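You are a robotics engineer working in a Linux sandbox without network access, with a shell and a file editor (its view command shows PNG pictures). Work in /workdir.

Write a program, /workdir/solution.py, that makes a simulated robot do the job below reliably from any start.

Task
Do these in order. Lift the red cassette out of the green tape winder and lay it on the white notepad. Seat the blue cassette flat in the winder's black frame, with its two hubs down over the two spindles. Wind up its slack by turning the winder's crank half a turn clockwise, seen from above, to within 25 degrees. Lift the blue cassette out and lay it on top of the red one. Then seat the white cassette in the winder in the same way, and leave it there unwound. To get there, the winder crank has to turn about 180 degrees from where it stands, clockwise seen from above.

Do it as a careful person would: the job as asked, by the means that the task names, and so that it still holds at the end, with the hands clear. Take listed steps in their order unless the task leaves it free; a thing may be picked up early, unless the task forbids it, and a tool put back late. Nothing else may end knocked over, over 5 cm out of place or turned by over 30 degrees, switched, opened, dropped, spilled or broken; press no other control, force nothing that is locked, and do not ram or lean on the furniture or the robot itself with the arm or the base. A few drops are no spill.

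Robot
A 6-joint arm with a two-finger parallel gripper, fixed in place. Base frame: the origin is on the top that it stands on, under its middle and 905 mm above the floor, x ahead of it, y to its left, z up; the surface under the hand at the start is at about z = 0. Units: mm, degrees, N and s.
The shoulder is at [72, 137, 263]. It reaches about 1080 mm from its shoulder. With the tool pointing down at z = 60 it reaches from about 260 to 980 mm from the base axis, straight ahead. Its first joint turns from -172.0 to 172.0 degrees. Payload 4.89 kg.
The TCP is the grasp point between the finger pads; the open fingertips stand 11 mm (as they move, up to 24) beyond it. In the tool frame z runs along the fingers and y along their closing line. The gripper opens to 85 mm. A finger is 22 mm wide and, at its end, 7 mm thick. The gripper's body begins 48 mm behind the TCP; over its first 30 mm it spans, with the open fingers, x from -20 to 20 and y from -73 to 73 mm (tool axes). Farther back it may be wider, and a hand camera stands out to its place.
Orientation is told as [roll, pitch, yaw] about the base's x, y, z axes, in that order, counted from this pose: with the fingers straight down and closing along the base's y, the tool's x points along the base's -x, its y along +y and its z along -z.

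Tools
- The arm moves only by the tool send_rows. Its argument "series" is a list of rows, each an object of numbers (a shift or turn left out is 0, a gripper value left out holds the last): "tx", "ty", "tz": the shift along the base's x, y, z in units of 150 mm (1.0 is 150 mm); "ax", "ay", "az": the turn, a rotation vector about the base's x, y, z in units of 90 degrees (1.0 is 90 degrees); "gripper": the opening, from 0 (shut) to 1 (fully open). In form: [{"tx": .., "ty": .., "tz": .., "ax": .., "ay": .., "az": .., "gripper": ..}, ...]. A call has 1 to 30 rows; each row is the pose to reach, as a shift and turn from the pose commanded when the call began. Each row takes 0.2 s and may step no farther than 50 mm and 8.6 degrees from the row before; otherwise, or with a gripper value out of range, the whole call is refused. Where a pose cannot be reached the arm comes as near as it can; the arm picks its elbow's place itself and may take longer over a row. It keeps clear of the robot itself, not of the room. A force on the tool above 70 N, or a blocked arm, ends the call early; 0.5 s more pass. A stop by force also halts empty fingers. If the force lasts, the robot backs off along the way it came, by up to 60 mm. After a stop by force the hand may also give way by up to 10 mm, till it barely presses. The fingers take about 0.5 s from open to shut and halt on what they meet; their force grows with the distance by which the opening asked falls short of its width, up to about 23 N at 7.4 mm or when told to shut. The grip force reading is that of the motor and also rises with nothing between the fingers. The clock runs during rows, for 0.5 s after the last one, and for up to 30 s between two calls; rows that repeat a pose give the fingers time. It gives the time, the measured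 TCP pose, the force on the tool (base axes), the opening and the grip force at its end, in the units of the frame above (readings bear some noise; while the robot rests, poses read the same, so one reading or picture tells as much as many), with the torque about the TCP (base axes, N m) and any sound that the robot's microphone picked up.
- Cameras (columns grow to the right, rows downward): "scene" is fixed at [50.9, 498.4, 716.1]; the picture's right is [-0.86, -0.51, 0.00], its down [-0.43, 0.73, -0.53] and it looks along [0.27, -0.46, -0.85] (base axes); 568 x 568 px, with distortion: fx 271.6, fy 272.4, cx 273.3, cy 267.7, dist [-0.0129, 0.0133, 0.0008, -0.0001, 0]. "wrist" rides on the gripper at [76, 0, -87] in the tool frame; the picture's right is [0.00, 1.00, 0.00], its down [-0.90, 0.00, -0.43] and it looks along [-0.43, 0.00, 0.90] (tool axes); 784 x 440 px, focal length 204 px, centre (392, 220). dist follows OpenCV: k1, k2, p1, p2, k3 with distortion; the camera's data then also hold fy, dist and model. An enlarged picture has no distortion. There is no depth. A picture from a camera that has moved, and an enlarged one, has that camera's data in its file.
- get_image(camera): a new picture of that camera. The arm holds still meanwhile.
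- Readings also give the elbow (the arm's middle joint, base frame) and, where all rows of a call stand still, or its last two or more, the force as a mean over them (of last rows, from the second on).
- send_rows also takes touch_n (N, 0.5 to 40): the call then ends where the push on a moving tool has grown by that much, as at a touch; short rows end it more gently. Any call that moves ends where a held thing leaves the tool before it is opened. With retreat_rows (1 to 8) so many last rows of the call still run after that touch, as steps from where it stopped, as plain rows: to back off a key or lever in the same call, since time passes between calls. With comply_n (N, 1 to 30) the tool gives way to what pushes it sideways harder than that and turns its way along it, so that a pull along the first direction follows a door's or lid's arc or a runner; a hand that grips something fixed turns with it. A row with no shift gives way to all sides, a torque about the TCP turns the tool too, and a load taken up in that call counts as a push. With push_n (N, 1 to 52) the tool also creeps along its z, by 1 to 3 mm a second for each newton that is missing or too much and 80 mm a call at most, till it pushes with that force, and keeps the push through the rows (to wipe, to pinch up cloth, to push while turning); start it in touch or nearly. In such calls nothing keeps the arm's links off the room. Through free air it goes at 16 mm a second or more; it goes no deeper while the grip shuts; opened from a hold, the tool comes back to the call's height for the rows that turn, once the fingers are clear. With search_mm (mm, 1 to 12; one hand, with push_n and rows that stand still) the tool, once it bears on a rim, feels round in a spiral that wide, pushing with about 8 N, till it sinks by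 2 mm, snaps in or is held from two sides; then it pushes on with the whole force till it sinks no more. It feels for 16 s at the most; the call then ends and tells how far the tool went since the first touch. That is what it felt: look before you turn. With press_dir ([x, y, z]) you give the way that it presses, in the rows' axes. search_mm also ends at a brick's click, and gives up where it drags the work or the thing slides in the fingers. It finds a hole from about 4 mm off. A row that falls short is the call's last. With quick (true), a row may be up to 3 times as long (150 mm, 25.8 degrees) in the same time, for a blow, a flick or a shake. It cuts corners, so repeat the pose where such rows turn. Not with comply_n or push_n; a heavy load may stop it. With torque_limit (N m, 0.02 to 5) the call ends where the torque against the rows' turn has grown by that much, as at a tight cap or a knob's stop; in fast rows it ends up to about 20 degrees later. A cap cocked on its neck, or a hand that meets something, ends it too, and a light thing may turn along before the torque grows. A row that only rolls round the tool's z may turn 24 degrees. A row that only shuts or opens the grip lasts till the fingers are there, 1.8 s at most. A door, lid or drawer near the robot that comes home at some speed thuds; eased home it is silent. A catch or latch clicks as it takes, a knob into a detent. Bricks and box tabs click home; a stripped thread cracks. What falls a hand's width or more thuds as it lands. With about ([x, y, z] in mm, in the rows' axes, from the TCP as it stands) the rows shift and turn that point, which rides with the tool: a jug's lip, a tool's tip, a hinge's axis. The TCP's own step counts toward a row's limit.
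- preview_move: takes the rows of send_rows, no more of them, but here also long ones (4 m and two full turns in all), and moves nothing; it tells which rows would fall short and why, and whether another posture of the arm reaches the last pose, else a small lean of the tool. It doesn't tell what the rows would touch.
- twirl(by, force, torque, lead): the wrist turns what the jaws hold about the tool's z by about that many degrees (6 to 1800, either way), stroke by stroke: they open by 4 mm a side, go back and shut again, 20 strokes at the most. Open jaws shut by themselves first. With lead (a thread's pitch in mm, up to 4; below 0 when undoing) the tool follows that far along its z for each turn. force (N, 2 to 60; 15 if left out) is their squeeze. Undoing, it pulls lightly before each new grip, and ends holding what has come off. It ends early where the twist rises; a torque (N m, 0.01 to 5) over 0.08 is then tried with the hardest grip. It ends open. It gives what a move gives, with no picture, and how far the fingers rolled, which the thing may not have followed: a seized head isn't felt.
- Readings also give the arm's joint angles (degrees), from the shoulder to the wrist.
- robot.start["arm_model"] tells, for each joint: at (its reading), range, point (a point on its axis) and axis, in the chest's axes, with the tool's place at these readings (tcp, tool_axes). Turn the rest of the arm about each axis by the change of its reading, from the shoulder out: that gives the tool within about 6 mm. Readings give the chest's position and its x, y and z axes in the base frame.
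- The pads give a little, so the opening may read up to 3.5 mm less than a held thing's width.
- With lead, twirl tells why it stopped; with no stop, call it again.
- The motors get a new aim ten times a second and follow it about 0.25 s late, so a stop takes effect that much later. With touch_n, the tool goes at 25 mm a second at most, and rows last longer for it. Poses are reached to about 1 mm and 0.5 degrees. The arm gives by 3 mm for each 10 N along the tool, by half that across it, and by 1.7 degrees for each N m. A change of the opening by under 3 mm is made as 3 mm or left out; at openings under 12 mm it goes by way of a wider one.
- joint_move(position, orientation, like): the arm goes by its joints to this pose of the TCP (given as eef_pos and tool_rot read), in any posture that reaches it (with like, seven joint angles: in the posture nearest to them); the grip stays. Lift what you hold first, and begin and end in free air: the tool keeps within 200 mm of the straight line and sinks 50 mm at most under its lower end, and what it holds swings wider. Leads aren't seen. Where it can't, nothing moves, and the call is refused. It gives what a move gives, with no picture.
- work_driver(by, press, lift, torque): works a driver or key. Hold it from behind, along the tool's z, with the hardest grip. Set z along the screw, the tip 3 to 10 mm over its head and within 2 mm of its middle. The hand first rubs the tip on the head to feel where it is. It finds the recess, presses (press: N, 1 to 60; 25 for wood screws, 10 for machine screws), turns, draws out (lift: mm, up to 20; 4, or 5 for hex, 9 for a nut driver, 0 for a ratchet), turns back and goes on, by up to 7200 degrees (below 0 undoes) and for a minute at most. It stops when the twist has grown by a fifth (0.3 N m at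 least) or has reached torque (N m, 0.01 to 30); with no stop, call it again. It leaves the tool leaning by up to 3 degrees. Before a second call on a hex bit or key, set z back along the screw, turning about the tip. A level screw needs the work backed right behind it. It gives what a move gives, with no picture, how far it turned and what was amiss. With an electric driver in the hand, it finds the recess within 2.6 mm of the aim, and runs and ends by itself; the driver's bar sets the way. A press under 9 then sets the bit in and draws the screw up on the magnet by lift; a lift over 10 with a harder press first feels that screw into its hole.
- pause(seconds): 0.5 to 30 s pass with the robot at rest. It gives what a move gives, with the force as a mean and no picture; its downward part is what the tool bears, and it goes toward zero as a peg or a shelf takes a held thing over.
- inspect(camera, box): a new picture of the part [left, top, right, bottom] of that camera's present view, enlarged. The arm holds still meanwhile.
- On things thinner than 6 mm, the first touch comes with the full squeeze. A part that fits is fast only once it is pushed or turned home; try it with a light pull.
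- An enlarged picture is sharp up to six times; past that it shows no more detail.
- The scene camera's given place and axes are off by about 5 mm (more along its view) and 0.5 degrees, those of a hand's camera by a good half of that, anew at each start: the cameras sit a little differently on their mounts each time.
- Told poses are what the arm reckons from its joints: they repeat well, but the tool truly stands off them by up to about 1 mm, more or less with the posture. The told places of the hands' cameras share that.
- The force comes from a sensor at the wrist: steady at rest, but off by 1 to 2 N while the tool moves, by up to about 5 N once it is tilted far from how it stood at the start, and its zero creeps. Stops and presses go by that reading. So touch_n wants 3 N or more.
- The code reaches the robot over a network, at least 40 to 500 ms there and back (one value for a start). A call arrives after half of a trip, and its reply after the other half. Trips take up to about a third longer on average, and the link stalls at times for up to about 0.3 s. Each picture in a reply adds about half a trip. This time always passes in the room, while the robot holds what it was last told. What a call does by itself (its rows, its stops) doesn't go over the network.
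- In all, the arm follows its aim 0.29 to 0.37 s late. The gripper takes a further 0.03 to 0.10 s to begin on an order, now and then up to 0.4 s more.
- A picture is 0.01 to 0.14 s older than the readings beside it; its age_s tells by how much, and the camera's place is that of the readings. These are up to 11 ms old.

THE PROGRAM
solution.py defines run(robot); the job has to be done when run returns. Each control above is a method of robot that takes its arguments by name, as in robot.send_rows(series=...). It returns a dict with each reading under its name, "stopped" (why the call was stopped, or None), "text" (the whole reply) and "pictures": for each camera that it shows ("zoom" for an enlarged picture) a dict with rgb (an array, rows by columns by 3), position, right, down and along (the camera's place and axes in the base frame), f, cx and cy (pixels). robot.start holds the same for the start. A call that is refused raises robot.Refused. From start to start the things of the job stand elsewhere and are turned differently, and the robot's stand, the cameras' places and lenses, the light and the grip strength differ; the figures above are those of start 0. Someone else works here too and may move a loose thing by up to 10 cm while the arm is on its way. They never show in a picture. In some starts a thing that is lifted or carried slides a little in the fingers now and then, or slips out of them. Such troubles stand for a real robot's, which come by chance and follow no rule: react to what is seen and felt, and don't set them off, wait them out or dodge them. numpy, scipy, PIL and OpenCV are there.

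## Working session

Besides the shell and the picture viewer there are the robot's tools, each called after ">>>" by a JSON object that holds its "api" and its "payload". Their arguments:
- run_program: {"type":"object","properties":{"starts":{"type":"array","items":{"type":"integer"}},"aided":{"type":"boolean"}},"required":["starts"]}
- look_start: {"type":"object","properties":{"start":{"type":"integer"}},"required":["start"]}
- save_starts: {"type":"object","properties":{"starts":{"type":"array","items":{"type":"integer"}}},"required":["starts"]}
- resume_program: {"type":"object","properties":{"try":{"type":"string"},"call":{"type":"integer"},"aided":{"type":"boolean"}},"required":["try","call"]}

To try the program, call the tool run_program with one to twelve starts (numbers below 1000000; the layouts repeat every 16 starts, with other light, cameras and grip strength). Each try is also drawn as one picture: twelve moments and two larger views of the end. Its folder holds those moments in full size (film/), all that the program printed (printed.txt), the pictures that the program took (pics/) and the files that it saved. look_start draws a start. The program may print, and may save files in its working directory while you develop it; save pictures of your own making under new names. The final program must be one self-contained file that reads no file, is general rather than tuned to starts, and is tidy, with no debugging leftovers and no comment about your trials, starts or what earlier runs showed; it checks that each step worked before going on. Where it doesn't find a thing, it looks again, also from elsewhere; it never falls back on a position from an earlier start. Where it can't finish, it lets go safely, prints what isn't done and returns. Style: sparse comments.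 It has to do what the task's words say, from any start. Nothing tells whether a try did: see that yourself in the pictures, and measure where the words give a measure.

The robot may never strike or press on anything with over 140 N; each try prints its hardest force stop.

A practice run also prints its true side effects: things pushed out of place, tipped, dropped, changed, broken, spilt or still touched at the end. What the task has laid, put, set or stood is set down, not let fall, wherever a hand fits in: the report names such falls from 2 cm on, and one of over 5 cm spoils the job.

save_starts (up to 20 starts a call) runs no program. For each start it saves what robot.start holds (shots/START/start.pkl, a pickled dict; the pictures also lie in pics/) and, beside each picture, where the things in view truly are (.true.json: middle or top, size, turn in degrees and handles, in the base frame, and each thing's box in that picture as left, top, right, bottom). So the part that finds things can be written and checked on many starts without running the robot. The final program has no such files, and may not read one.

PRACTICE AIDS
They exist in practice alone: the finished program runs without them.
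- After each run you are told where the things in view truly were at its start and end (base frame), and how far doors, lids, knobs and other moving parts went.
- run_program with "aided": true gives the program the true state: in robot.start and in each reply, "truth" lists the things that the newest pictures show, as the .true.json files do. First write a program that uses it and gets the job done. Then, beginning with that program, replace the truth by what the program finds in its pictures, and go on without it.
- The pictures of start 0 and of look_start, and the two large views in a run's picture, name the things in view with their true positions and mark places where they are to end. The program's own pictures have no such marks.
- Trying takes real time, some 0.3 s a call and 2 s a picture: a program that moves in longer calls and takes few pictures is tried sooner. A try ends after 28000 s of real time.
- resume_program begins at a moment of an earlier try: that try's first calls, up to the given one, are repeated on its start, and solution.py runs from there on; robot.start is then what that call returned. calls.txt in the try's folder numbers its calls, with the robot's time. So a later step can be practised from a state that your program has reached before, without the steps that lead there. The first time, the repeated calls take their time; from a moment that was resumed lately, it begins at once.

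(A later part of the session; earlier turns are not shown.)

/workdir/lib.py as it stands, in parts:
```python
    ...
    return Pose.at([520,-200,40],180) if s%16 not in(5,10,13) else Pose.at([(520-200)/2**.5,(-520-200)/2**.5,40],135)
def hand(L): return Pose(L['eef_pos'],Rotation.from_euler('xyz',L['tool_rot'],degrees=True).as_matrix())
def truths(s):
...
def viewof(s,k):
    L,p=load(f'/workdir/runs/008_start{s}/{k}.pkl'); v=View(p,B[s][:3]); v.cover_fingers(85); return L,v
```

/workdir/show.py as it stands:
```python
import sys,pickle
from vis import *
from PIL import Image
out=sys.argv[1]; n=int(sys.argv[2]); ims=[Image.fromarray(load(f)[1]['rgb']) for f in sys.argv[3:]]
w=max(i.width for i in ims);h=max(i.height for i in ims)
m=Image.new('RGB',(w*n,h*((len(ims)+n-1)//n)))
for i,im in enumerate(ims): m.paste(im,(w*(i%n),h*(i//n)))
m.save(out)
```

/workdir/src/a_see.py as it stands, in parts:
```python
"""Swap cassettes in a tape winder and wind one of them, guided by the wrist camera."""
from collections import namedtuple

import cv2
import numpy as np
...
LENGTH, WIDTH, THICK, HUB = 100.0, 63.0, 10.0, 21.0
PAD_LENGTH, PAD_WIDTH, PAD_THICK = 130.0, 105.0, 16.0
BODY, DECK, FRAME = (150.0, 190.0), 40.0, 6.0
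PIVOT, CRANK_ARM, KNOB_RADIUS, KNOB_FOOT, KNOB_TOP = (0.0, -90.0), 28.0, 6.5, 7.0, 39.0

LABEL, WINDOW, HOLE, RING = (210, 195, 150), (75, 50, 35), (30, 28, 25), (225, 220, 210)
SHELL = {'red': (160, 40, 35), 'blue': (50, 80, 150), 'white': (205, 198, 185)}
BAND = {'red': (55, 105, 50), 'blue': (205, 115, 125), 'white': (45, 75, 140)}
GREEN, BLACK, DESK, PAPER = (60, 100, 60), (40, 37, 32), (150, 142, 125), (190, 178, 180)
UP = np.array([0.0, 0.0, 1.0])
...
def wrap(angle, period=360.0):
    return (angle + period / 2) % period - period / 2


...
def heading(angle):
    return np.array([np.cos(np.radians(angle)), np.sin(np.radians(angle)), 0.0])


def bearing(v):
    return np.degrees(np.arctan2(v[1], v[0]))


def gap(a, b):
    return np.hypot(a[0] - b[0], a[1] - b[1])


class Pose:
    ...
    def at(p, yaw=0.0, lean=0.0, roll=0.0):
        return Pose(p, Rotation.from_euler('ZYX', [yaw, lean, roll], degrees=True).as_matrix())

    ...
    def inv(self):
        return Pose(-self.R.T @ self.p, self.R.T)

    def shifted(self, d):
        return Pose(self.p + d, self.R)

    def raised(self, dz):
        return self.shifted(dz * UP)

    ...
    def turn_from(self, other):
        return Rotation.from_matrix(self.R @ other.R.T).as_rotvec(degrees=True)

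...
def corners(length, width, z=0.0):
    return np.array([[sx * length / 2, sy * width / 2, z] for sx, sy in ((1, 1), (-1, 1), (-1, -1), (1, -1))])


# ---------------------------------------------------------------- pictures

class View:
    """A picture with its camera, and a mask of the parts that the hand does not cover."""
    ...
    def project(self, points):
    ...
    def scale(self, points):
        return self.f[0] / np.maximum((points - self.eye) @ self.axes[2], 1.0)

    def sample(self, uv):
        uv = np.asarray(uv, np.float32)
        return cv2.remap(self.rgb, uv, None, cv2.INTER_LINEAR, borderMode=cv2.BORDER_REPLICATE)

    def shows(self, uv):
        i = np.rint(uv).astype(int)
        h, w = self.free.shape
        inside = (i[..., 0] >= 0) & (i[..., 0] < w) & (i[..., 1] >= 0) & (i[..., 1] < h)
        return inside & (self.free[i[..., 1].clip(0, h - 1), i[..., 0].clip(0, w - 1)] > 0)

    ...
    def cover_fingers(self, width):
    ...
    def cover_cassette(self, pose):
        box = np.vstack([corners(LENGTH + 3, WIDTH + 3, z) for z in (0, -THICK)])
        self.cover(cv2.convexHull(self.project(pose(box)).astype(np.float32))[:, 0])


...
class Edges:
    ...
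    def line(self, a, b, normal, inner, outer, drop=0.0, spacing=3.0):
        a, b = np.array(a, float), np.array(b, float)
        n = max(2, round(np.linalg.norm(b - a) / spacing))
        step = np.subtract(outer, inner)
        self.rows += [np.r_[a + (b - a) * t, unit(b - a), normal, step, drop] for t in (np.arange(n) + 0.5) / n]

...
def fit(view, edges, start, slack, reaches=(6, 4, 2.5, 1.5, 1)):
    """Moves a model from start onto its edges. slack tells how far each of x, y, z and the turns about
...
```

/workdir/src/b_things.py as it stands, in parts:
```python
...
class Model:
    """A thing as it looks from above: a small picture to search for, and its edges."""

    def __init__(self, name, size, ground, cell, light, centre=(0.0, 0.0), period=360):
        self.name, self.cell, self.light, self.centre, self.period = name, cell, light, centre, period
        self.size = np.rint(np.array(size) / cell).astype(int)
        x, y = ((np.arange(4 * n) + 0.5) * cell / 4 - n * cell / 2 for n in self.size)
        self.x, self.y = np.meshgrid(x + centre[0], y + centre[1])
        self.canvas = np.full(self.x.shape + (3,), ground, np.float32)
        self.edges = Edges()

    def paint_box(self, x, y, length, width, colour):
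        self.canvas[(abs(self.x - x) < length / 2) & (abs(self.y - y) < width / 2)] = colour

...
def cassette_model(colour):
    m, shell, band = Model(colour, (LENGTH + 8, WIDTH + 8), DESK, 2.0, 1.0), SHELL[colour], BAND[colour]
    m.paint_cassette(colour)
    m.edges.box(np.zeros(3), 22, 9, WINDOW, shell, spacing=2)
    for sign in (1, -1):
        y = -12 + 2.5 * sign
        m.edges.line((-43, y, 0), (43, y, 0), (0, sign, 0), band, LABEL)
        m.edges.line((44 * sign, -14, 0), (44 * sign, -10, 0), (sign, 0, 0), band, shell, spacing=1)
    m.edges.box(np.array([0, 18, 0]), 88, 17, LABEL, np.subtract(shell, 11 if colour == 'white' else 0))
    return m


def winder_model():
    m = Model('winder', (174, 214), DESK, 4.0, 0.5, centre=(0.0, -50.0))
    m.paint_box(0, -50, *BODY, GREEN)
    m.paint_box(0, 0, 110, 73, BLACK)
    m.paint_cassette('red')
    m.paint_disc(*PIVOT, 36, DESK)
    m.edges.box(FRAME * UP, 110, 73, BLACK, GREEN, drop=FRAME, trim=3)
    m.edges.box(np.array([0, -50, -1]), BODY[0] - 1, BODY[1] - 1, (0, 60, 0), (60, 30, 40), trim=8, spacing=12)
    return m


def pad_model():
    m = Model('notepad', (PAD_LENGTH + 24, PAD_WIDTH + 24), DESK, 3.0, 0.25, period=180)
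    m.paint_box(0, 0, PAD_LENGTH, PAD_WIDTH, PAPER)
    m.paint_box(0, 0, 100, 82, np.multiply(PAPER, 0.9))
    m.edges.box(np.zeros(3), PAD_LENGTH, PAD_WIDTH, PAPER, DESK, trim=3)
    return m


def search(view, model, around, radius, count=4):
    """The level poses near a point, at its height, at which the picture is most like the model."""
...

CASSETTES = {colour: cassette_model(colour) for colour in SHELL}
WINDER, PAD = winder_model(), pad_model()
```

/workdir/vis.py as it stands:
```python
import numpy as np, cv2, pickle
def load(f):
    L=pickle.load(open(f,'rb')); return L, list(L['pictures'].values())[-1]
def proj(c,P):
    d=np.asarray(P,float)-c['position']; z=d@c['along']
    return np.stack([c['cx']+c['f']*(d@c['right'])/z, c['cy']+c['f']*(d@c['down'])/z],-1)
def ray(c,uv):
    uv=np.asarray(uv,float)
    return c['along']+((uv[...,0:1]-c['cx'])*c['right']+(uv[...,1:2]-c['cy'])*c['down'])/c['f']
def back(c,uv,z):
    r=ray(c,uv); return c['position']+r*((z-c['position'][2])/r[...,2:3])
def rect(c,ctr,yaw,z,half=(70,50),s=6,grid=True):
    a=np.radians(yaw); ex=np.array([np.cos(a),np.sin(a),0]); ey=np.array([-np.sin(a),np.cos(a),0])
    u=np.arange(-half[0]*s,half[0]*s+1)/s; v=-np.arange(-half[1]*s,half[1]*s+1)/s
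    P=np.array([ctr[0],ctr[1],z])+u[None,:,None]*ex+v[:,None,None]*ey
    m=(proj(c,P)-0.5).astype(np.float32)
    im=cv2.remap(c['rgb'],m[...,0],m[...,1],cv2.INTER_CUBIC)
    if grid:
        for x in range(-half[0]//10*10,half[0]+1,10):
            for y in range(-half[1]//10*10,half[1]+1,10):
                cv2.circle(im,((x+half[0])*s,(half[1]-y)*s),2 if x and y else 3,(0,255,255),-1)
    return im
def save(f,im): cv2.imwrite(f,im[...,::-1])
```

View /workdir/tmp/a.png

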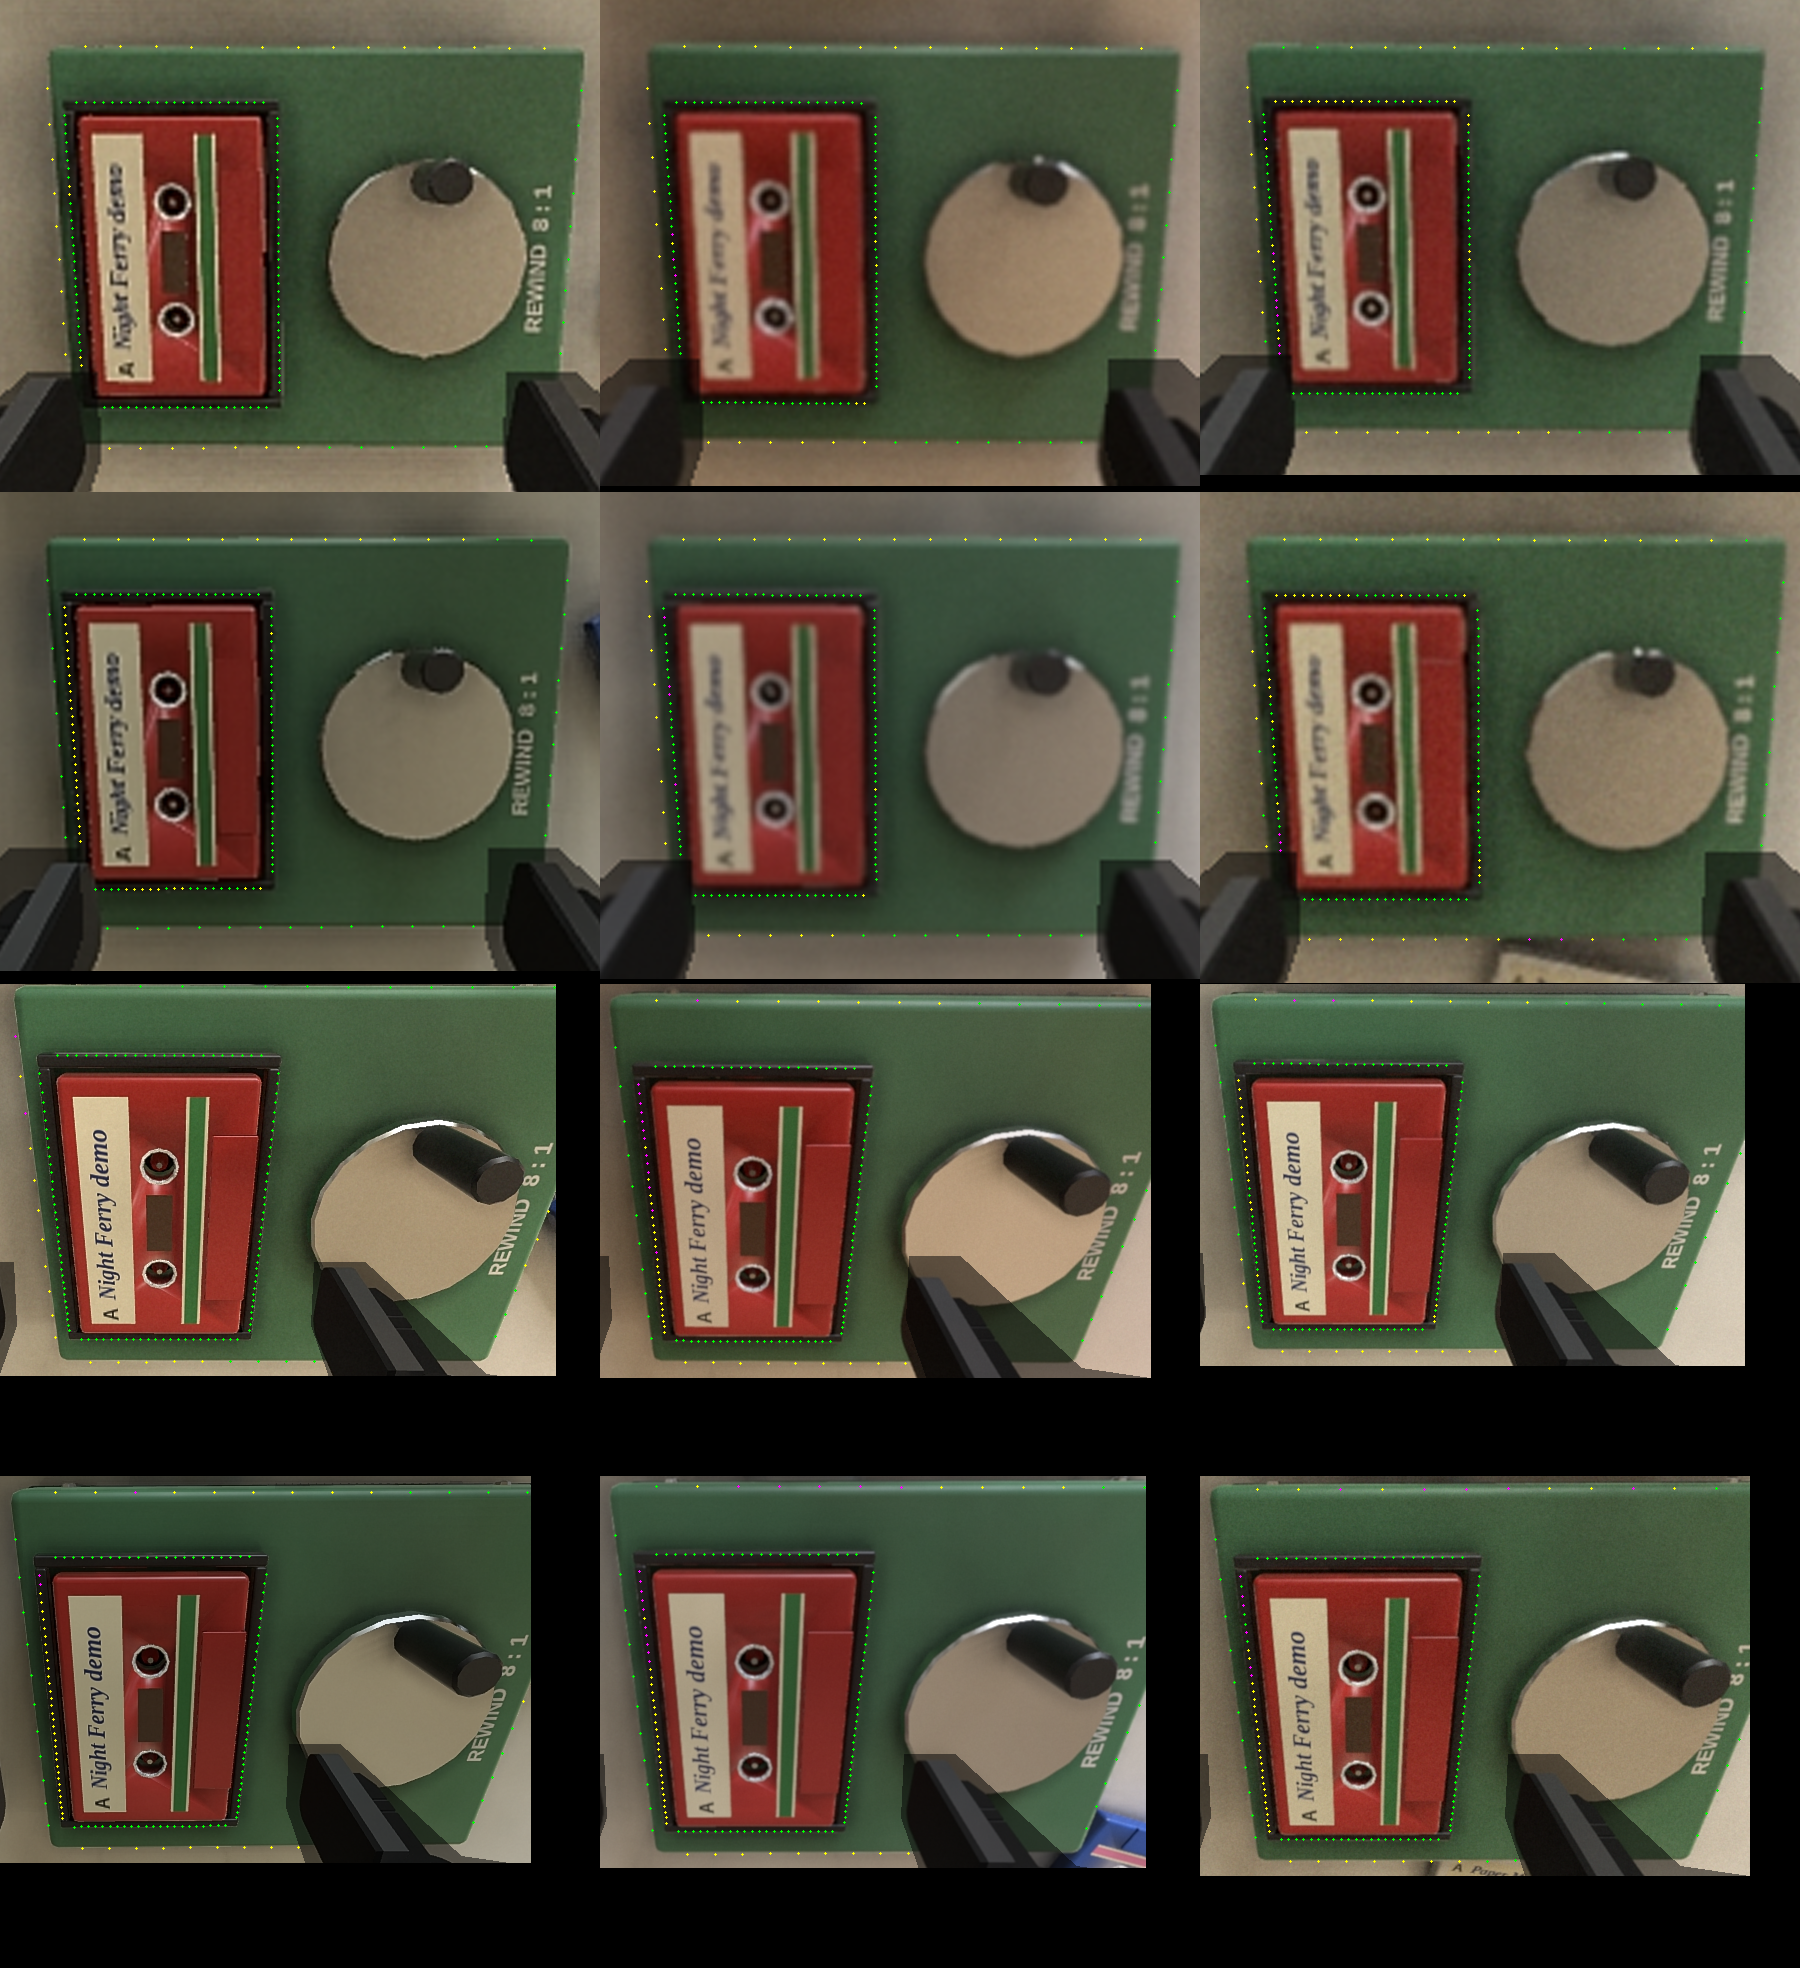

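```bash
cd /workdir && python3 show.py tmp/a.png 2 runs/004_start0/{b,c,d,f,g,h,i}.pkl; cat runs/004_start0/solution.py
```

```text
import sys; sys.path.insert(0,'/workdir')
from dev import *
def run(robot):
    a=Arm(robot)
    a.go([520,-200,150],[0,0,0])
    a.go([492,-110,130],[0,0,0],g=0)
    a.go([492,-110,90],touch_n=4)
    a.go([492,-110,130],[0,0,0])
    a.go([535,-110,130],[0,0,0])
    a.go([535,-110,60],touch_n=4)
    a.go([535,-110,130],[0,0,0])
    a.go([520,-200,110],[0,0,0],g=0.84)
    a.go([520,-200,70],[0,0,0])
    a.shot('a',[242,130,542,330])
    a.go([520,-200,50],touch_n=4)
    z=a.p[2]
    a.go([520,-200,z+3.5],[0,0,0])
    a.go(g=0,hold=2)
    a.shot('b',[242,130,542,330])
    a.go([520,-200,z+30],[0,0,0],step=8)
    a.shot('c',[242,130,542,330])
    a.go([520,-200,130],[0,0,0])
    a.shot('d',[242,130,542,330])
    a.go([335,51,130],[0,0,-21])
    a.shot('e')
    a.go([335,51,50],[0,0,-21])
    a.go([335,51,20],touch_n=4)
    a.go(g=.9,hold=2)
    a.go([335,51,130],[0,0,-21])
    a.shot('f',[242,80,542,280])
    a.go([520,-200,130],[0,0,0])
    a.go([520,-200,100],[0,0,0])
    a.shot('g',[242,100,542,300])
    a.go([520,-200,100],[0,0,90])
    a.shot('h',[242,100,542,300])
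    a.go([520,-200,100],[0,0,0])
    a.go([470,-200,90],[0,-30,0])
    a.shot('i',[242,130,542,330])
```

View /workdir/tmp/a.png

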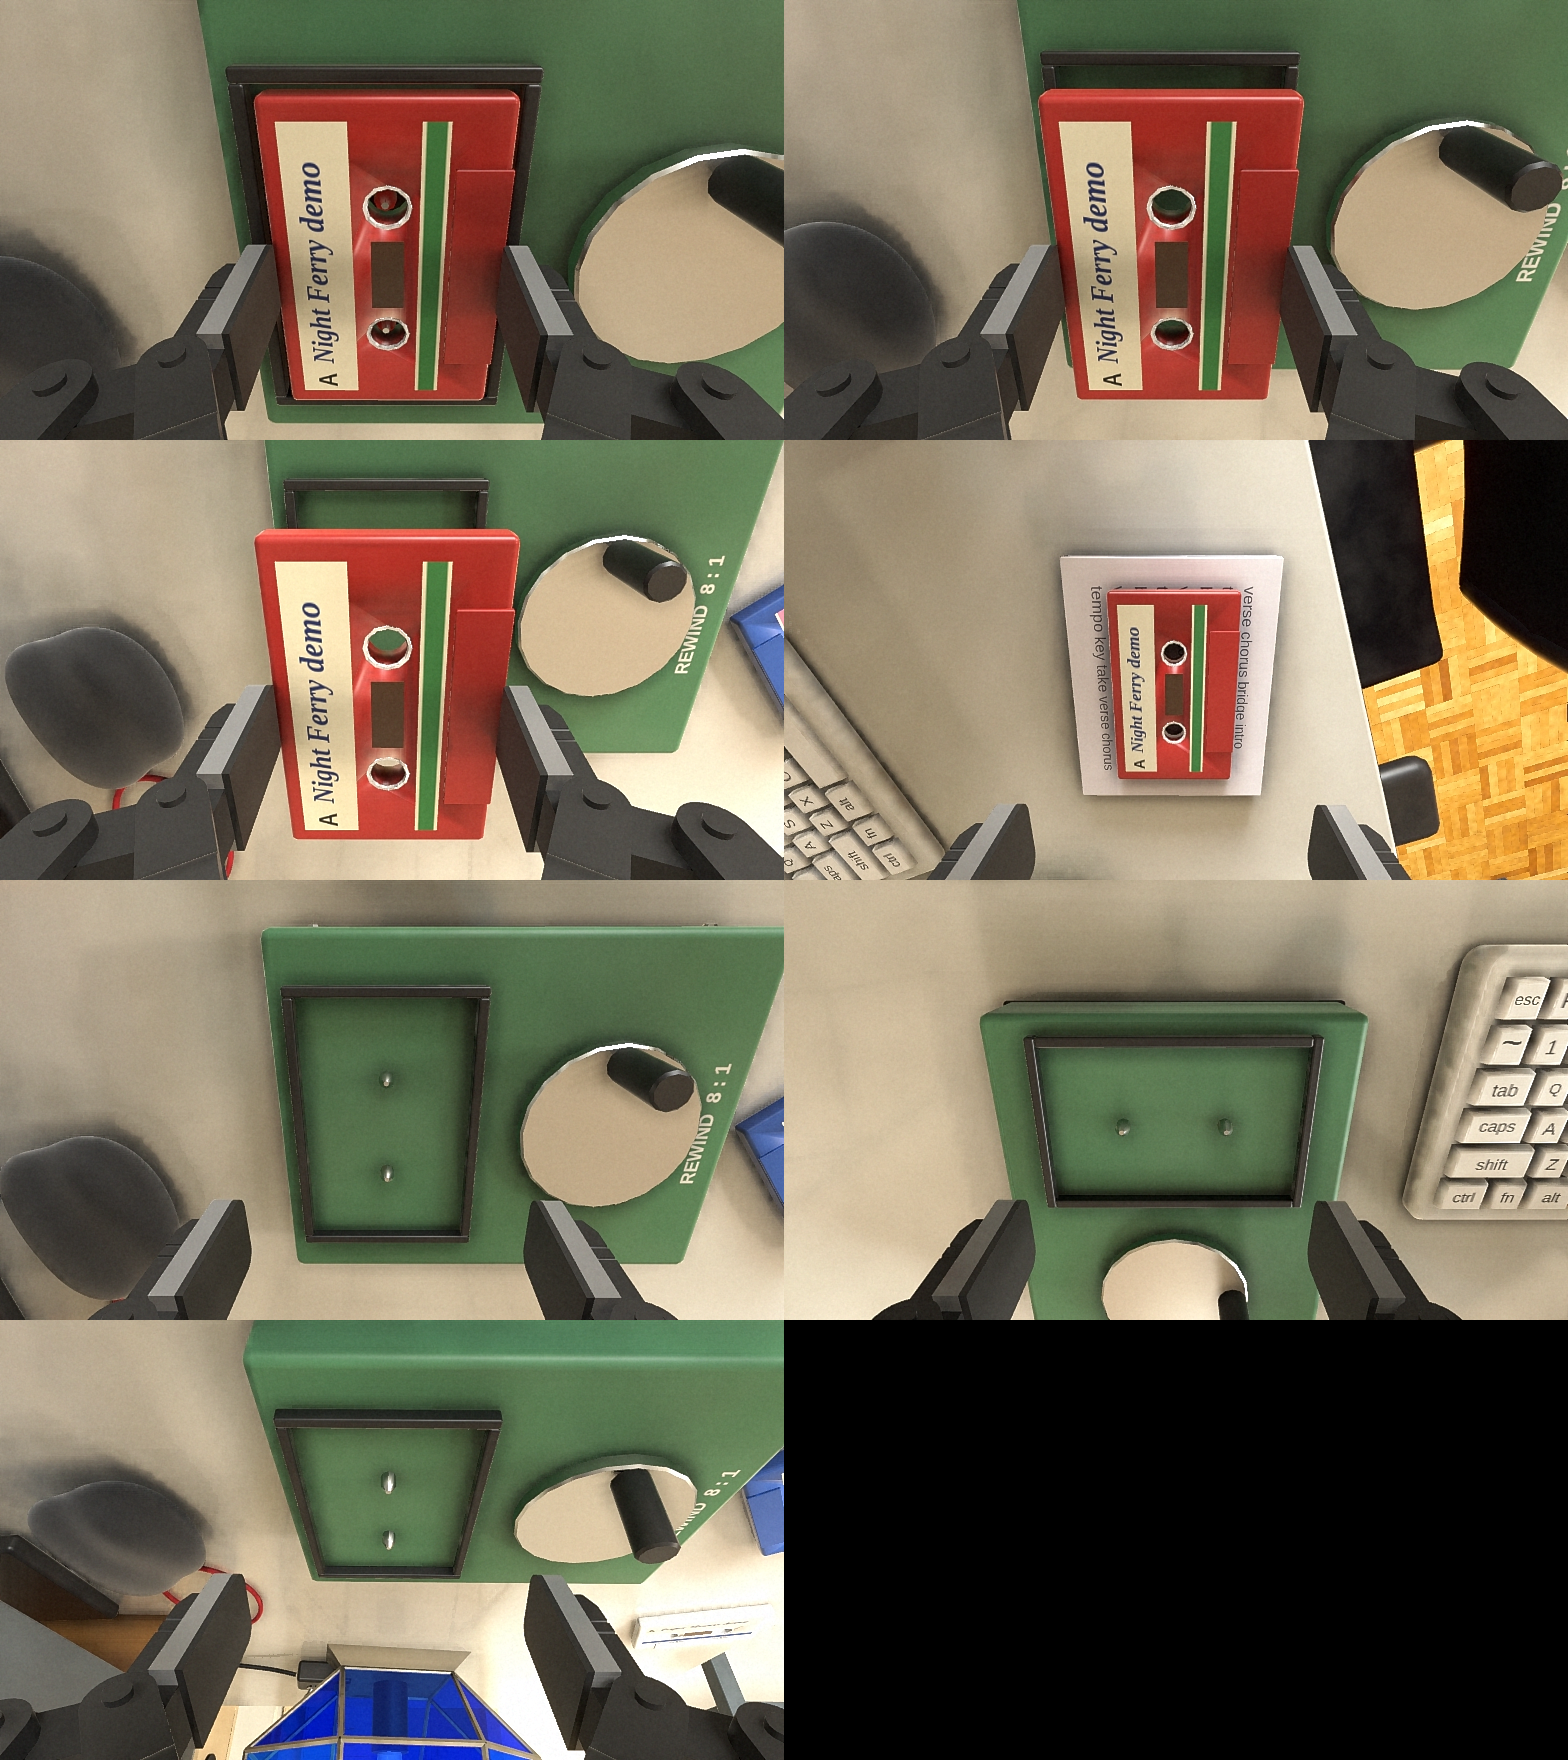

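```bash
cd /workdir && cat > src/c_arm.py <<'E'


# ---------------------------------------------------------------- the arm
# The hand's frame has z up along the fingers and y along their closing line. The camera is on its -x side.

class Setback(Exception):
    """A step went wrong in a way that allows another attempt."""


class Stuck(Exception):
    """The job cannot go on."""


def tip_reach(width):
    return np.interp(width, [0, 17, 34, 63, 73, 85], [23.8, 23.9, 22.8, 18.2, 15.2, 11.0])


def wrist_of(hand):
    """The wrist's distance from the first joint's axis, and the hand's yaw with the last joint centred."""
    wrist = hand([0, 0, 242]) - [60, 0, 0]
    radius = np.hypot(wrist[0], wrist[1])
    return radius, bearing(wrist) - np.degrees(np.arcsin(min(134 / radius, 1)))


def leeway(hand):
    """How far a pose lies inside the arm's reach and the last joint's range; negative outside."""
    radius, middle = wrist_of(hand)
    return min(radius - 288, 900 - radius, 160 - abs(wrap(hand.yaw - middle)))


def path_between(start, end, step):
    """Poses along a straight line that start and stop softly, and keep the last joint within its range."""
    a, b = start.angles, end.angles
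    for angles, pose in ((a, start), (b, end)):
        middle = wrist_of(pose)[1]
        angles[0] = middle + wrap(angles[0] - middle)
    count = int(np.ceil(1.5 * max(np.linalg.norm(end.p - start.p) / step, np.linalg.norm(b - a) / 7.5, 0.5)))
    t = np.arange(1, count + 1) / count
    return [Pose.at(start.p + s * (end.p - start.p), *(a + s * (b - a))) for s in t * t * (3 - 2 * t)]


class Arm:
    def __init__(self, robot):
        self.robot, self.mount, self.held = robot, np.zeros(3), None
        self.read(robot.start)
        self.first_view, self.first_pose = View(robot.start['pictures']['wrist']), self.pose

    def read(self, reply):
        self.pose = Pose.at(reply['eef_pos'], *reply['tool_rot'][::-1])
        self.width, self.force = reply['width'], np.array(reply['force'])

    def follow(self, poses, opening=None, **options):
        """Goes through the poses, and gives the reason if it was stopped on the way."""
        poses = list(poses) + [poses[-1]]
        while poses:
            rows = []
            while poses and len(rows) < 30 and (not rows or np.linalg.norm(poses[0].turn_from(self.pose)) < 165):
                pose = poses.pop(0)
                values = np.r_[(pose.p - self.pose.p) / 150, pose.turn_from(self.pose) / 90]
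                rows.append(dict(zip(('tx', 'ty', 'tz', 'ax', 'ay', 'az'), values.tolist())))
                if opening is not None:
                    rows[-1]['gripper'] = opening / MAX_OPENING
            reply = self.robot.send_rows(series=rows + rows[-1:] * (len(rows) < 30 and bool(poses)), **options)
            self.read(reply)
            log('rows', len(rows), reply['eef_pos'], reply['tool_rot'], reply['force'], reply['width'], reply['stopped'], reply['clock'])
            if self.held and self.width < WIDTH - 8:
                self.held = None
                raise Setback('it slipped out of the fingers')
            if reply['stopped']:
                return reply['stopped']
            if np.linalg.norm(pose.p - self.pose.p) > 25 or np.linalg.norm(pose.turn_from(self.pose)) > 6:
                return 'out of reach'

    def go(self, *stops, opening=None, step=40):
        poses = [self.pose]
        for stop in stops:
            poses += path_between(poses[-1], stop, step)
        stopped = self.follow(poses[1:], opening)
        if stopped:
            raise Setback(f'the arm was stopped ({stopped})')

    def feel(self, target, push=4.0, step=2.0):
        """Creeps towards a pose, and tells whether something was met."""
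        count = max(1, int(np.ceil(np.linalg.norm(target.p - self.pose.p) / step)))
        poses = [target.shifted((self.pose.p - target.p) * k / count) for k in range(count - 1, -1, -1)]
        return self.follow(poses, touch_n=push) is not None

    def set_opening(self, opening):
        self.read(self.robot.send_rows(series=[{'gripper': opening / MAX_OPENING}] * 3))
        log('open', opening, self.width, self.force)

    def look(self, points=None):
        """A picture from the wrist camera, enlarged on the points if any are given."""
        if points is None:
            picture = self.robot.get_image(camera='wrist')['pictures']['wrist']
        else:
            uv = self.first_view.project((self.first_pose * self.pose.inv())(points))
            size = self.first_view.free.shape[::-1]
            low = np.clip(uv.min(0) - 12, 0, np.subtract(size, 100))
            high = np.clip(uv.max(0) + 12, low + 100, size)
            picture = self.robot.inspect(camera='wrist', box=np.r_[low, high].astype(int).tolist())['pictures']['zoom']
        view = View(picture, self.mount)
        view.cover_fingers(self.width)
        return view

    def overview(self):
        return View(self.robot.get_image(camera='scene')['pictures']['scene'])
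E
cat > src/d_job.py <<'E'


# ---------------------------------------------------------------- planning

def grip_pose(side, lean, offset, depth):
    """The hand's pose in a cassette's frame, with the fingertips depth below its top."""
    height = tip_reach(WIDTH) * np.cos(np.radians(lean)) + FINGER * np.sin(np.radians(lean)) - depth
    return Pose.at(offset * heading(side) + height * UP, side, lean)


def awkwardness(hand):
    return 30 * max(0, -leeway(hand)) + 0.03 * abs(wrap(hand.yaw - bearing(hand.p)))


def best_goal(goals, grip):
    return min(((cost + awkwardness(goal * grip), goal) for cost, goal in goals), key=lambda option: option[0])


def plan_grip(pose, goals, depth):
    """The plainest grip that reaches both the cassette and one of its goals. Near the robot's base the hand
    has to lean outwards and to hold the cassette by its outer part."""
    options = []
    for side, lean, offset in product((0, 180), range(0, 31, 5), (0, 10, 20, 30)):
        grip = grip_pose(side, lean, offset, depth)
        options.append((0.5 * lean + offset + 2 * awkwardness(pose * grip), grip))
    best, least = None, np.inf
    for cost, grip in sorted(options, key=lambda option: option[0]):
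        if cost < least and (total := cost + best_goal(goals, grip)[0]) < least:
            best, least = grip, total
    return best


def overhang(cassette, support, length, width):
    """How far a cassette's corners stand out over the edges of a support; negative if they lie inside."""
    return np.max(np.abs((support.inv() * cassette)(corners(LENGTH, WIDTH))[:, :2]) - [length / 2, width / 2])


def goals_on(name, support):
    """Poses for a cassette on or in the named thing, each with a cost."""
    top = support.raised(THICK)
    if name == 'winder':
        return [(0.0, top)]
    if name != 'notepad':
        return [(3 * abs(wrap(turn, 180)), top * Pose.at(np.zeros(3), turn)) for turn in range(0, 360, 15)]
    goals = []
    for turn, shift in product(range(0, 360, 10), (0, 10, 20)):
        goal = Pose.at(top.p + shift * heading(bearing(top.p)), top.yaw + turn)
        jut = max(0, overhang(goal, support, PAD_LENGTH, PAD_WIDTH) + 4)
        goals.append((0.3 * abs(wrap(turn, 180)) + shift + 6 * jut, goal))
    return goals


def viewpoint(point, height):
    """A hand pose from which the camera has the point in front of the fingers."""
    yaw = bearing(point)
    options = [Pose.at(np.r_[point[:2], height] + height * ahead * heading(yaw), yaw, lean)
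               for lean, ahead in ((0, 0.05), (15, 0.35), (30, 0.65))]
    return next((hand for hand in options if leeway(hand) > 0), max(options, key=leeway))


def knob_bearing(view, winder):
    """Where the crank's dark knob stands as seen from its pivot, in the winder's frame."""
    angles = np.arange(0.0, 360.0)
    ring = np.array([heading(angle) for angle in angles])
    body = np.vstack([0.85 * KNOB_RADIUS * ring[::30] + z * UP for z in (KNOB_TOP, KNOB_TOP - 10, KNOB_TOP - 20)])
    uv = view.project(winder(np.r_[PIVOT, 0] + CRANK_ARM * ring[:, None] + body))
    brightness = view.sample(uv).max(2)
    usual = np.median(brightness)
    brightness = gaussian_filter1d(np.where(view.shows(uv), brightness, usual).mean(1), 3, mode='wrap')
    return angles[np.argmin(brightness)] if brightness.min() < 0.55 * usual else None


# ---------------------------------------------------------------- the job

class Job:
    def __init__(self, robot):
        self.arm, self.places, self.desk = Arm(robot), {}, 0.0

    @property
    def winder(self):
        return self.places['winder']

    # Getting about

    def route(self, target, height):
        """Stops on a way that rises to height first, and passes in front of the winder."""
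        here = self.arm.pose
        stops = [here.raised(height - here.p[2])] if here.p[2] < height - 3 else []
        above = target.raised(max(0, height - target.p[2]))
        a, b = self.winder.inv()(here.p), self.winder.inv()(above.p)
        front = a if a[1] < b[1] else b
        if abs(front[0]) > 220 and abs(a[1] - b[1]) > 100 and abs(a[0] - b[0]) > 150:
            via = self.winder([np.clip(front[0], -130, 130), front[1], (a[2] + b[2]) / 2])
            turning = path_between(here, above, 1e3)
            stops.append(Pose(via, turning[len(turning) // 2].R))
        return stops + [above] + [target] * (above.p[2] > target.p[2] + 1)

    def travel(self, target, opening=None):
        self.arm.go(*self.route(target, self.desk + CRUISE), opening=opening)

    def carry(self, target):
        bottom = (self.arm.pose * self.arm.held)(corners(LENGTH, WIDTH, -THICK))[:, 2].min()
        height = self.winder.p[2] + KNOB_TOP + 10 + self.arm.pose.p[2] - bottom
        self.arm.go(*self.route(target, height), step=30)

    # Finding things

    def levels(self, name):
        tops = (PAD_THICK,) if name == 'notepad' else (THICK, PAD_THICK + 1.5 * THICK, DECK + THICK)
        return self.desk + np.array(tops)

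    def spot(self, view, name, around, radius):
        """Searches a picture for a loose thing, and remembers where it is."""
        model, found = MODELS[name], []
        for z in self.levels(name):
            found += search(view, model, np.r_[around[:2], z], radius)
        for likeness, pose in sorted(found, key=lambda match: -match[0])[:6]:
            result = fit(view, model.edges, pose, model.slack, (8, 6, 4, 2.5, 1.5, 1))
            log('spot', name, round(float(likeness), 2), result)
            if result.score > 0.75 and result.seen > 0.55:
                self.places[name] = self.settled(view, name, result.pose)
                return True
        return False

    def settled(self, view, name, pose):
        """Fits a thing again as lying flat, if it nearly does so on one of the known surfaces."""
        if pose.tilt > 1.5 + 4 / view.scale(pose.p):
            return pose
        tops = self.desk + np.array([PAD_THICK] if name == 'notepad' else
                                    [THICK, PAD_THICK + THICK, PAD_THICK + 2 * THICK, DECK + THICK])
        top = tops[np.argmin(abs(tops - pose.p[2]))]
        if abs(top - pose.p[2]) > 1.5 + 3 / view.scale(pose.p):
            return pose
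        ray = pose.p - view.eye
        return Pose.at(view.eye + ray * (top - view.eye[2]) / ray[2], pose.yaw)

    def check(self, name):
        """Looks closely at where a thing was seen last."""
        pose = self.places[name]
        view = self.look(pose(corners(170, 150)))
        return self.spot(view, name, pose.p, 40)

    def look(self, points=None):
        view = self.arm.look(points)
        if self.arm.held:
            view.cover_cassette(self.arm.pose * self.arm.held)
        return view

    def find(self, name):
        """Looks for a loose thing from one place after another, starting where it was seen last."""
        spots = [self.winder([x, y, 0]) for x, y in ((200, -200), (-120, -200), (0, -50), (-60, -330), (230, -80))]
        spots.sort(key=lambda spot: gap(spot, self.arm.pose.p))
        if name in self.places:
            spots.insert(0, self.places[name].p)
        if self.arm.pose.p[2] > self.desk + CRUISE - 30 and self.spot(self.look(), name, self.arm.pose.p, 320):
            return
        for height, spot in product((230, 170), spots):
            hand = viewpoint(spot, self.desk + height)
            self.carry(hand) if self.arm.held else self.travel(hand)
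            if self.spot(self.look(), name, spot, 320):
                return
        raise Stuck(f'the {name} one is nowhere to be seen')

    def find_winder(self):
        start = self.arm.pose
        for turn, lean, rise in ((0, 0, 0), (0, 20, 40), (-60, 0, 40), (60, 0, 40), (0, -15, 40), (-120, 0, 40)):
            if rise:
                self.arm.go(Pose.at(start.p + rise * UP, start.yaw + turn, lean))
            for look in (self.arm.look, self.arm.overview):
                matches = search(look(), WINDER, np.r_[start.p[:2], DECK + 4], 700, count=1)
                if matches and matches[0][0] > 0.58:
                    self.places['winder'] = matches[0][1].raised(-4)
                    self.places['red'] = self.winder.raised(THICK)
                    return
        raise Stuck('the winder is nowhere to be seen')

    def calibrate(self):
        """Finds the camera's true place on the hand, and the winder's, from the red cassette: by feeling
        its top and by looking at it from three sides."""
        arm = self.arm
        self.arm.go(Pose(self.winder([0, -140, arm.pose.p[2] - DECK]), arm.pose.R))
        yaw = wrap(self.winder.yaw - bearing(self.winder.p), 180) + bearing(self.winder.p)
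        arm.go(Pose.at(self.winder([0, -20, 130]), yaw))
        if not self.check('red'):
            raise Stuck('there is no red cassette in the winder')
        red, sightings = self.places['red'], []
        yaw = wrap(red.yaw - yaw, 180) + yaw
        back = 180 if leeway(Pose.at(red.p, yaw + 180)) > 0 and wrap(yaw - wrist_of(red)[1]) < 0 else -180
        for turn in (back, back / 2, 0):
            arm.go(Pose.at(red.p + 55 * UP, yaw + turn))
            view = arm.look(red(corners(LENGTH + 20, WIDTH + 20)))
            result = fit(view, MODELS['red'].edges, red, (10, 10, 10, 1, 1, 5), (10, 8, 6, 4, 2.5, 1.5, 1))
            log('cal', result)
            if result.score < 0.7:
                raise Setback('the red cassette could not be measured')
            sightings.append((result.pose, view.axes))
        above = Pose.at(red.p + (tip_reach(34) + 10) * UP, yaw)
        arm.go(above, opening=34)
        if not arm.feel(above.raised(-20)):
            raise Setback('the red cassette could not be felt')
        top = arm.pose.p[2] - tip_reach(arm.width)
        arm.go(above.raised(15))
        A = np.vstack([np.c_[-axes.T, np.eye(3)[:, :2]] for _, axes in sightings])
        b = np.concatenate([pose.p - top * UP for pose, _ in sightings])
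        solution = np.linalg.lstsq(A, b, rcond=None)[0]
        arm.mount = arm.mount + solution[:3]
        yaw = bearing(sum(heading(pose.yaw) for pose, _ in sightings))
        self.places['red'] = Pose.at([*solution[3:], top], yaw)
        self.places['winder'] = self.places['red'].raised(-THICK)
        self.desk = self.winder.p[2] - DECK
        log('calibrated', solution, top, yaw, (A @ solution - b))

    # Moving cassettes

    def see_held(self):
        """Measures how the cassette sits in the fingers."""
        arm = self.arm
        expected = arm.pose * arm.held
        view = arm.look(expected(corners(LENGTH + 30, WIDTH + 10)))
        edges, reaches = MODELS[self.colour].edges, (8, 6, 4, 2.5, 1.5, 1)
        result = fit(view, edges, expected, (8, 8, 5, 8, 8, 3), reaches)
        log('held', result, arm.pose.inv() * result.pose)
        if result.score < 0.75:
            raise Setback('it could not be made out in the fingers')
        arm.held = arm.pose.inv() * result.pose

    def pick(self, colour, onto):
        arm = self.arm
        for _ in range(4):
            if colour not in self.places:
                self.find(colour)
            pose = self.places[colour]
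            depth = 4.5 if self.seated(colour) else 5.5
            grip = plan_grip(pose, goals_on(onto, self.places[onto]), depth)
            hand = pose * grip
            self.travel(hand.raised(max(self.desk + CRUISE - hand.p[2], 50)), OPEN)
            if not self.check(colour):
                self.find(colour)
            elif gap(pose.p, self.places[colour].p) < 12 and abs(wrap(pose.yaw - self.places[colour].yaw)) < 10:
                break
        else:
            raise Setback('it does not stay in one place')
        hand = self.places[colour] * grip
        arm.go(hand.raised(14))
        if arm.feel(hand, push=5, step=3):
            raise Setback('the fingers met something on the way down')
        arm.set_opening(0)
        if abs(arm.width - WIDTH) > 3.5:
            raise Setback('the fingers did not close on it')
        arm.held, self.colour = grip.inv(), colour
        arm.go(hand.raised(15), step=6)
        self.see_held()

    def aim_at(self, onto):
        """Brings the held cassette beside its support, looks at both, and gives the pose to lay it in."""
        arm = self.arm
        for _ in range(4):
            support = self.places[onto]
            goal = best_goal(goals_on(onto, support), arm.held.inv())[1]
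            hand = (goal * arm.held.inv()).raised(HOVER)
            if onto == 'winder':
                self.carry(hand)
                self.see_held()
                return goal
            sides = [hand.shifted(50 * heading(hand.yaw) + 85 * heading(hand.yaw + turn)) for turn in (90, -90)]
            self.carry(min(sides, key=lambda side: gap(side.p, arm.pose.p) + awkwardness(side)))
            self.see_held()
            if not self.check(onto):
                self.find(onto)
            elif gap(support.p, self.places[onto].p) < 30:
                return best_goal(goals_on(onto, self.places[onto]), arm.held.inv())[1]
        raise Setback(f'the {onto} one does not stay in one place')

    def lay(self, onto):
        arm = self.arm
        goal = self.aim_at(onto)
        hand = goal * arm.held.inv()
        arm.go(hand.raised(HOVER), hand.raised(14), step=20)
        self.see_held()
        hand = goal * arm.held.inv()
        arm.go(hand.raised(11), step=20)
        if not arm.feel(hand.raised(-3.5)):
            raise Setback('nothing was felt under it')
        self.see_held()
        resting = arm.pose * arm.held
        log('resting', goal.inv() * resting)
        if resting(corners(LENGTH, WIDTH))[:, 2].max() > goal.p[2] + 4.8:
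            raise Setback('it caught on something')
        arm.held, self.places[self.colour] = None, goal
        arm.set_opening(OPEN)
        arm.go(arm.pose.raised(12), step=6)
        arm.go(arm.pose.raised(45))

    def seated(self, colour):
        offset = self.winder.raised(THICK).inv() * self.places[colour]
        return np.all(abs(offset.p) < (3.5, 3.5, 2)) and offset.tilt < 2.5 and abs(wrap(offset.yaw, 180)) < 4

    def lies_on(self, colour, onto):
        if onto == 'winder':
            return self.seated(colour)
        offset = self.places[onto].raised(THICK).inv() * self.places[colour]
        return gap(offset.p, (0, 0)) < (28 if onto == 'notepad' else 8) and abs(offset.p[2]) < 3 and offset.tilt < 3

    def transfer(self, colour, onto):
        for _ in range(8):
            try:
                if not self.arm.held:
                    if onto not in self.places:
                        self.find(onto)
                    self.pick(colour, onto)
                self.lay(onto)
                if self.check(colour) and self.lies_on(colour, onto):
                    log('laid', colour, self.places[onto].inv() * self.places[colour])
                    return
                raise Setback('it does not lie as it should')
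            except Setback as setback:
                print(f'{colour} cassette: {setback}; trying again')
                self.back_off()
        raise Stuck(f'the {colour} cassette could not be put in its place')

    def back_off(self):
        arm = self.arm
        try:
            if not arm.held and arm.width > 20:
                arm.set_opening(min(MAX_OPENING, max(OPEN, arm.width + 5)))
            arm.go(arm.pose.raised(25), step=10)
        except Setback:
            pass

    # The crank

    def see_knob(self):
        pivot = self.winder([*PIVOT, 0])
        yaw = wrap(self.winder.yaw - self.arm.pose.yaw, 180) + self.arm.pose.yaw
        for ahead, height in ((45, 100), (70, 130), (10, 130)):
            self.travel(Pose.at(pivot + ahead * heading(yaw) + height * UP, yaw), 40)
            angle = knob_bearing(self.arm.look(Pose(pivot + 25 * UP)(corners(110, 110))), self.winder)
            log('knob', angle)
            if angle is not None:
                return angle
        raise Stuck('the knob of the crank is nowhere to be seen')

    def turn_crank(self, angle, turn):
        """Takes the knob at angle and leads it round, as far as the wrist allows. Gives the turn made."""
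        arm = self.arm

        def hand_at(at, side):
            place = np.r_[PIVOT, KNOB_FOOT + 11 + tip_reach(2 * KNOB_RADIUS)] + CRANK_ARM * heading(at)
            return self.winder * Pose.at(place, at + side)

        steps = np.linspace(0, turn, int(abs(turn) / 5) + 2)
        sweeps = [list(takewhile(lambda hand: leeway(hand) > 0, (hand_at(angle + step, side) for step in steps)))
                  for side in (0, 180)]
        sweep = max(sweeps, key=len)
        self.travel(sweep[0].raised(32), 40)
        if arm.feel(sweep[0], push=5, step=4):
            raise Setback('the fingers met the crank on the way down')
        arm.set_opening(0)
        if abs(arm.width - 2 * KNOB_RADIUS) > 4:
            raise Setback('the fingers did not close on the knob')
        stopped = arm.follow(sweep)
        arm.set_opening(40)
        arm.go(arm.pose.raised(32), step=15)
        return steps[len(sweep) - 1]

    def wind(self):
        angle = self.see_knob()
        goal = angle - 180
        for _ in range(6):
            if abs(goal - angle) < 8:
                return
            try:
                angle += self.turn_crank(angle, goal - angle)
            except Setback as setback:
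                print(f'crank: {setback}; trying again')
                self.back_off()
            angle += wrap(self.see_knob() - angle)
        if abs(goal - angle) > 20:
            raise Stuck('the crank could not be turned by half a turn')

    def prepare(self):
        self.find_winder()
        self.calibrate()


def run(robot):
    job = Job(robot)
    steps = [('find the winder', job.prepare),
             ('lay the red cassette on the notepad', lambda: job.transfer('red', 'notepad')),
             ('seat the blue cassette', lambda: job.transfer('blue', 'winder')),
             ('wind the blue cassette', job.wind),
             ('lay the blue cassette on the red one', lambda: job.transfer('blue', 'red')),
             ('seat the white cassette', lambda: job.transfer('white', 'winder'))]
    for index, (_, step) in enumerate(steps):
        try:
            step()
        except (Stuck, Setback, robot.Refused) as trouble:
            print(f'Stopped: {trouble}. Not done: ' + '; '.join(words for words, _ in steps[index:]))
            break
    else:
        print('All steps are done.')
E
python3 - <<'E'
s=open('/workdir/src/a_see.py').read()
s=s.replace("from collections import namedtuple\n","from collections import namedtuple\nfrom itertools import product, takewhile\n")
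s=s.replace("\nLABEL, WINDOW","MAX_OPENING, OPEN, FINGER = 85.0, 72.0, 11.0\nCRUISE, HOVER = 118.0, 35.0\n\nLABEL, WINDOW")
open('/workdir/src/a_see.py','w').write(s)
s=open('/workdir/src/b_things.py').read()
s=s.replace("""CASSETTES = {colour: cassette_model(colour) for colour in SHELL}
WINDER, PAD = winder_model(), pad_model()
""","""WINDER = winder_model()
MODELS = {'notepad': pad_model(), **{colour: cassette_model(colour) for colour in SHELL}}
""")
s=s.replace("def __init__(self, name, size, ground, cell, light, centre=(0.0, 0.0), period=360):\n        self.name, self.cell, self.light, self.centre, self.period = name, cell, light, centre, period",
"def __init__(self, size, cell, light, slack, centre=(0.0, 0.0), period=360):\n        self.cell, self.light, self.slack, self.centre, self.period = cell, light, slack, centre, period")
s=s.replace("ground, np.float32","DESK, np.float32")
s=s.replace("Model(colour, (LENGTH + 8, WIDTH + 8), DESK, 2.0, 1.0)","Model((LENGTH + 8, WIDTH + 8), 2.0, 1.0, (15, 15, 15, 5, 5, 10))")
s=s.replace("Model('winder', (174, 214), DESK, 4.0, 0.5,","Model((174, 214), 4.0, 0.5, (10, 10, 0.5, 0.2, 0.2, 5),")
s=s.replace("Model('notepad', (PAD_LENGTH + 24, PAD_WIDTH + 24), DESK, 3.0, 0.25,","Model((PAD_LENGTH + 24, PAD_WIDTH + 24), 3.0, 0.25, (10, 10, 1, 0.3, 0.3, 10),")
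open('/workdir/src/b_things.py','w').write(s)
E
cat > src/z_log.py <<'E'


def log(*items):
    def text(x):
        if isinstance(x, Fit):
            return 's%.2f v%.2f %s' % (x.score, x.seen, text(x.pose))
        if isinstance(x, Pose):
            return text(x.p) + text(x.angles)
        if isinstance(x, (np.ndarray, list, tuple)):
            return '[' + ' '.join('%.1f' % v for v in np.ravel(x)) + ']'
        return '%.2f' % x if isinstance(x, float) else str(x)
    with open('log.txt', 'a') as f:
        f.write(' '.join(text(x) for x in items) + '\n')
E
cat > build.sh <<'E'
cd /workdir && cat src/*.py > solution.py && python3 -m py_compile solution.py
E
sh build.sh; cat > t6.py <<'E'
from lib import *
for light,border in ((.25,1),(.1,1),(.1,.75),(.25,.75),(.4,.7),(.6,.7)):
    m=Model((PAD_LENGTH + 18, PAD_WIDTH + 18), 3.0, light, None, period=180)
    m.canvas*=border
    m.paint_box(0, 0, PAD_LENGTH, PAD_WIDTH, PAPER); m.paint_box(0, 0, 100, 82, np.multiply(PAPER, 0.9))
    a=[];b=[]
    for s in S:
        T=truths(s)['notepad']
        for k in('surv1','surv2','pad','wind'):
            L,v=viewof(s,k)
            c=search(v,m,np.r_[(v.eye+v.axes[2]*v.eye[2]*.4)[:2],16],320)
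            if k in('surv2','pad'): a.append(max([l for l,p in c if gap(p.p,T.p)<15]+[0]))
            b.append(max([l for l,p in c if gap(p.p,T.p)>40]+[0]))
    print(light,border,np.sort(a)[[0,1,2,10]].round(2),np.sort(b)[[20,-3,-2,-1]].round(2))
E
python3 t6.py
```

```text
0.25 1 [0.37 0.4  0.42 0.5 ] [0.39 0.45 0.46 0.47]
0.1 1 [0.   0.   0.4  0.53] [0.43 0.47 0.47 0.49]
0.1 0.75 [0.4  0.41 0.44 0.56] [0.41 0.46 0.46 0.47]
0.25 0.75 [0.47 0.51 0.53 0.6 ] [0.39 0.42 0.43 0.45]
0.4 0.7 [0.51 0.56 0.58 0.65] [0.45 0.5  0.5  0.52]
0.6 0.7 [0.53 0.58 0.6  0.67] [0.49 0.55 0.56 0.59]
```

```bash
cd /workdir && python3 - <<'E'
s=open('/workdir/src/b_things.py').read()
s=s.replace("Model((PAD_LENGTH + 24, PAD_WIDTH + 24), 3.0, 0.25,","Model((PAD_LENGTH + 18, PAD_WIDTH + 18), 3.0, 0.3,")
s=s.replace("    m.paint_box(0, 0, PAD_LENGTH, PAD_WIDTH, PAPER)\n","    m.paint_box(0, 0, 2 * PAD_LENGTH, 2 * PAD_WIDTH, np.multiply(DESK, 0.72))\n    m.paint_box(0, 0, PAD_LENGTH, PAD_WIDTH, PAPER)\n")
open('/workdir/src/b_things.py','w').write(s)
E
sh build.sh
```

```text
(no output)
```

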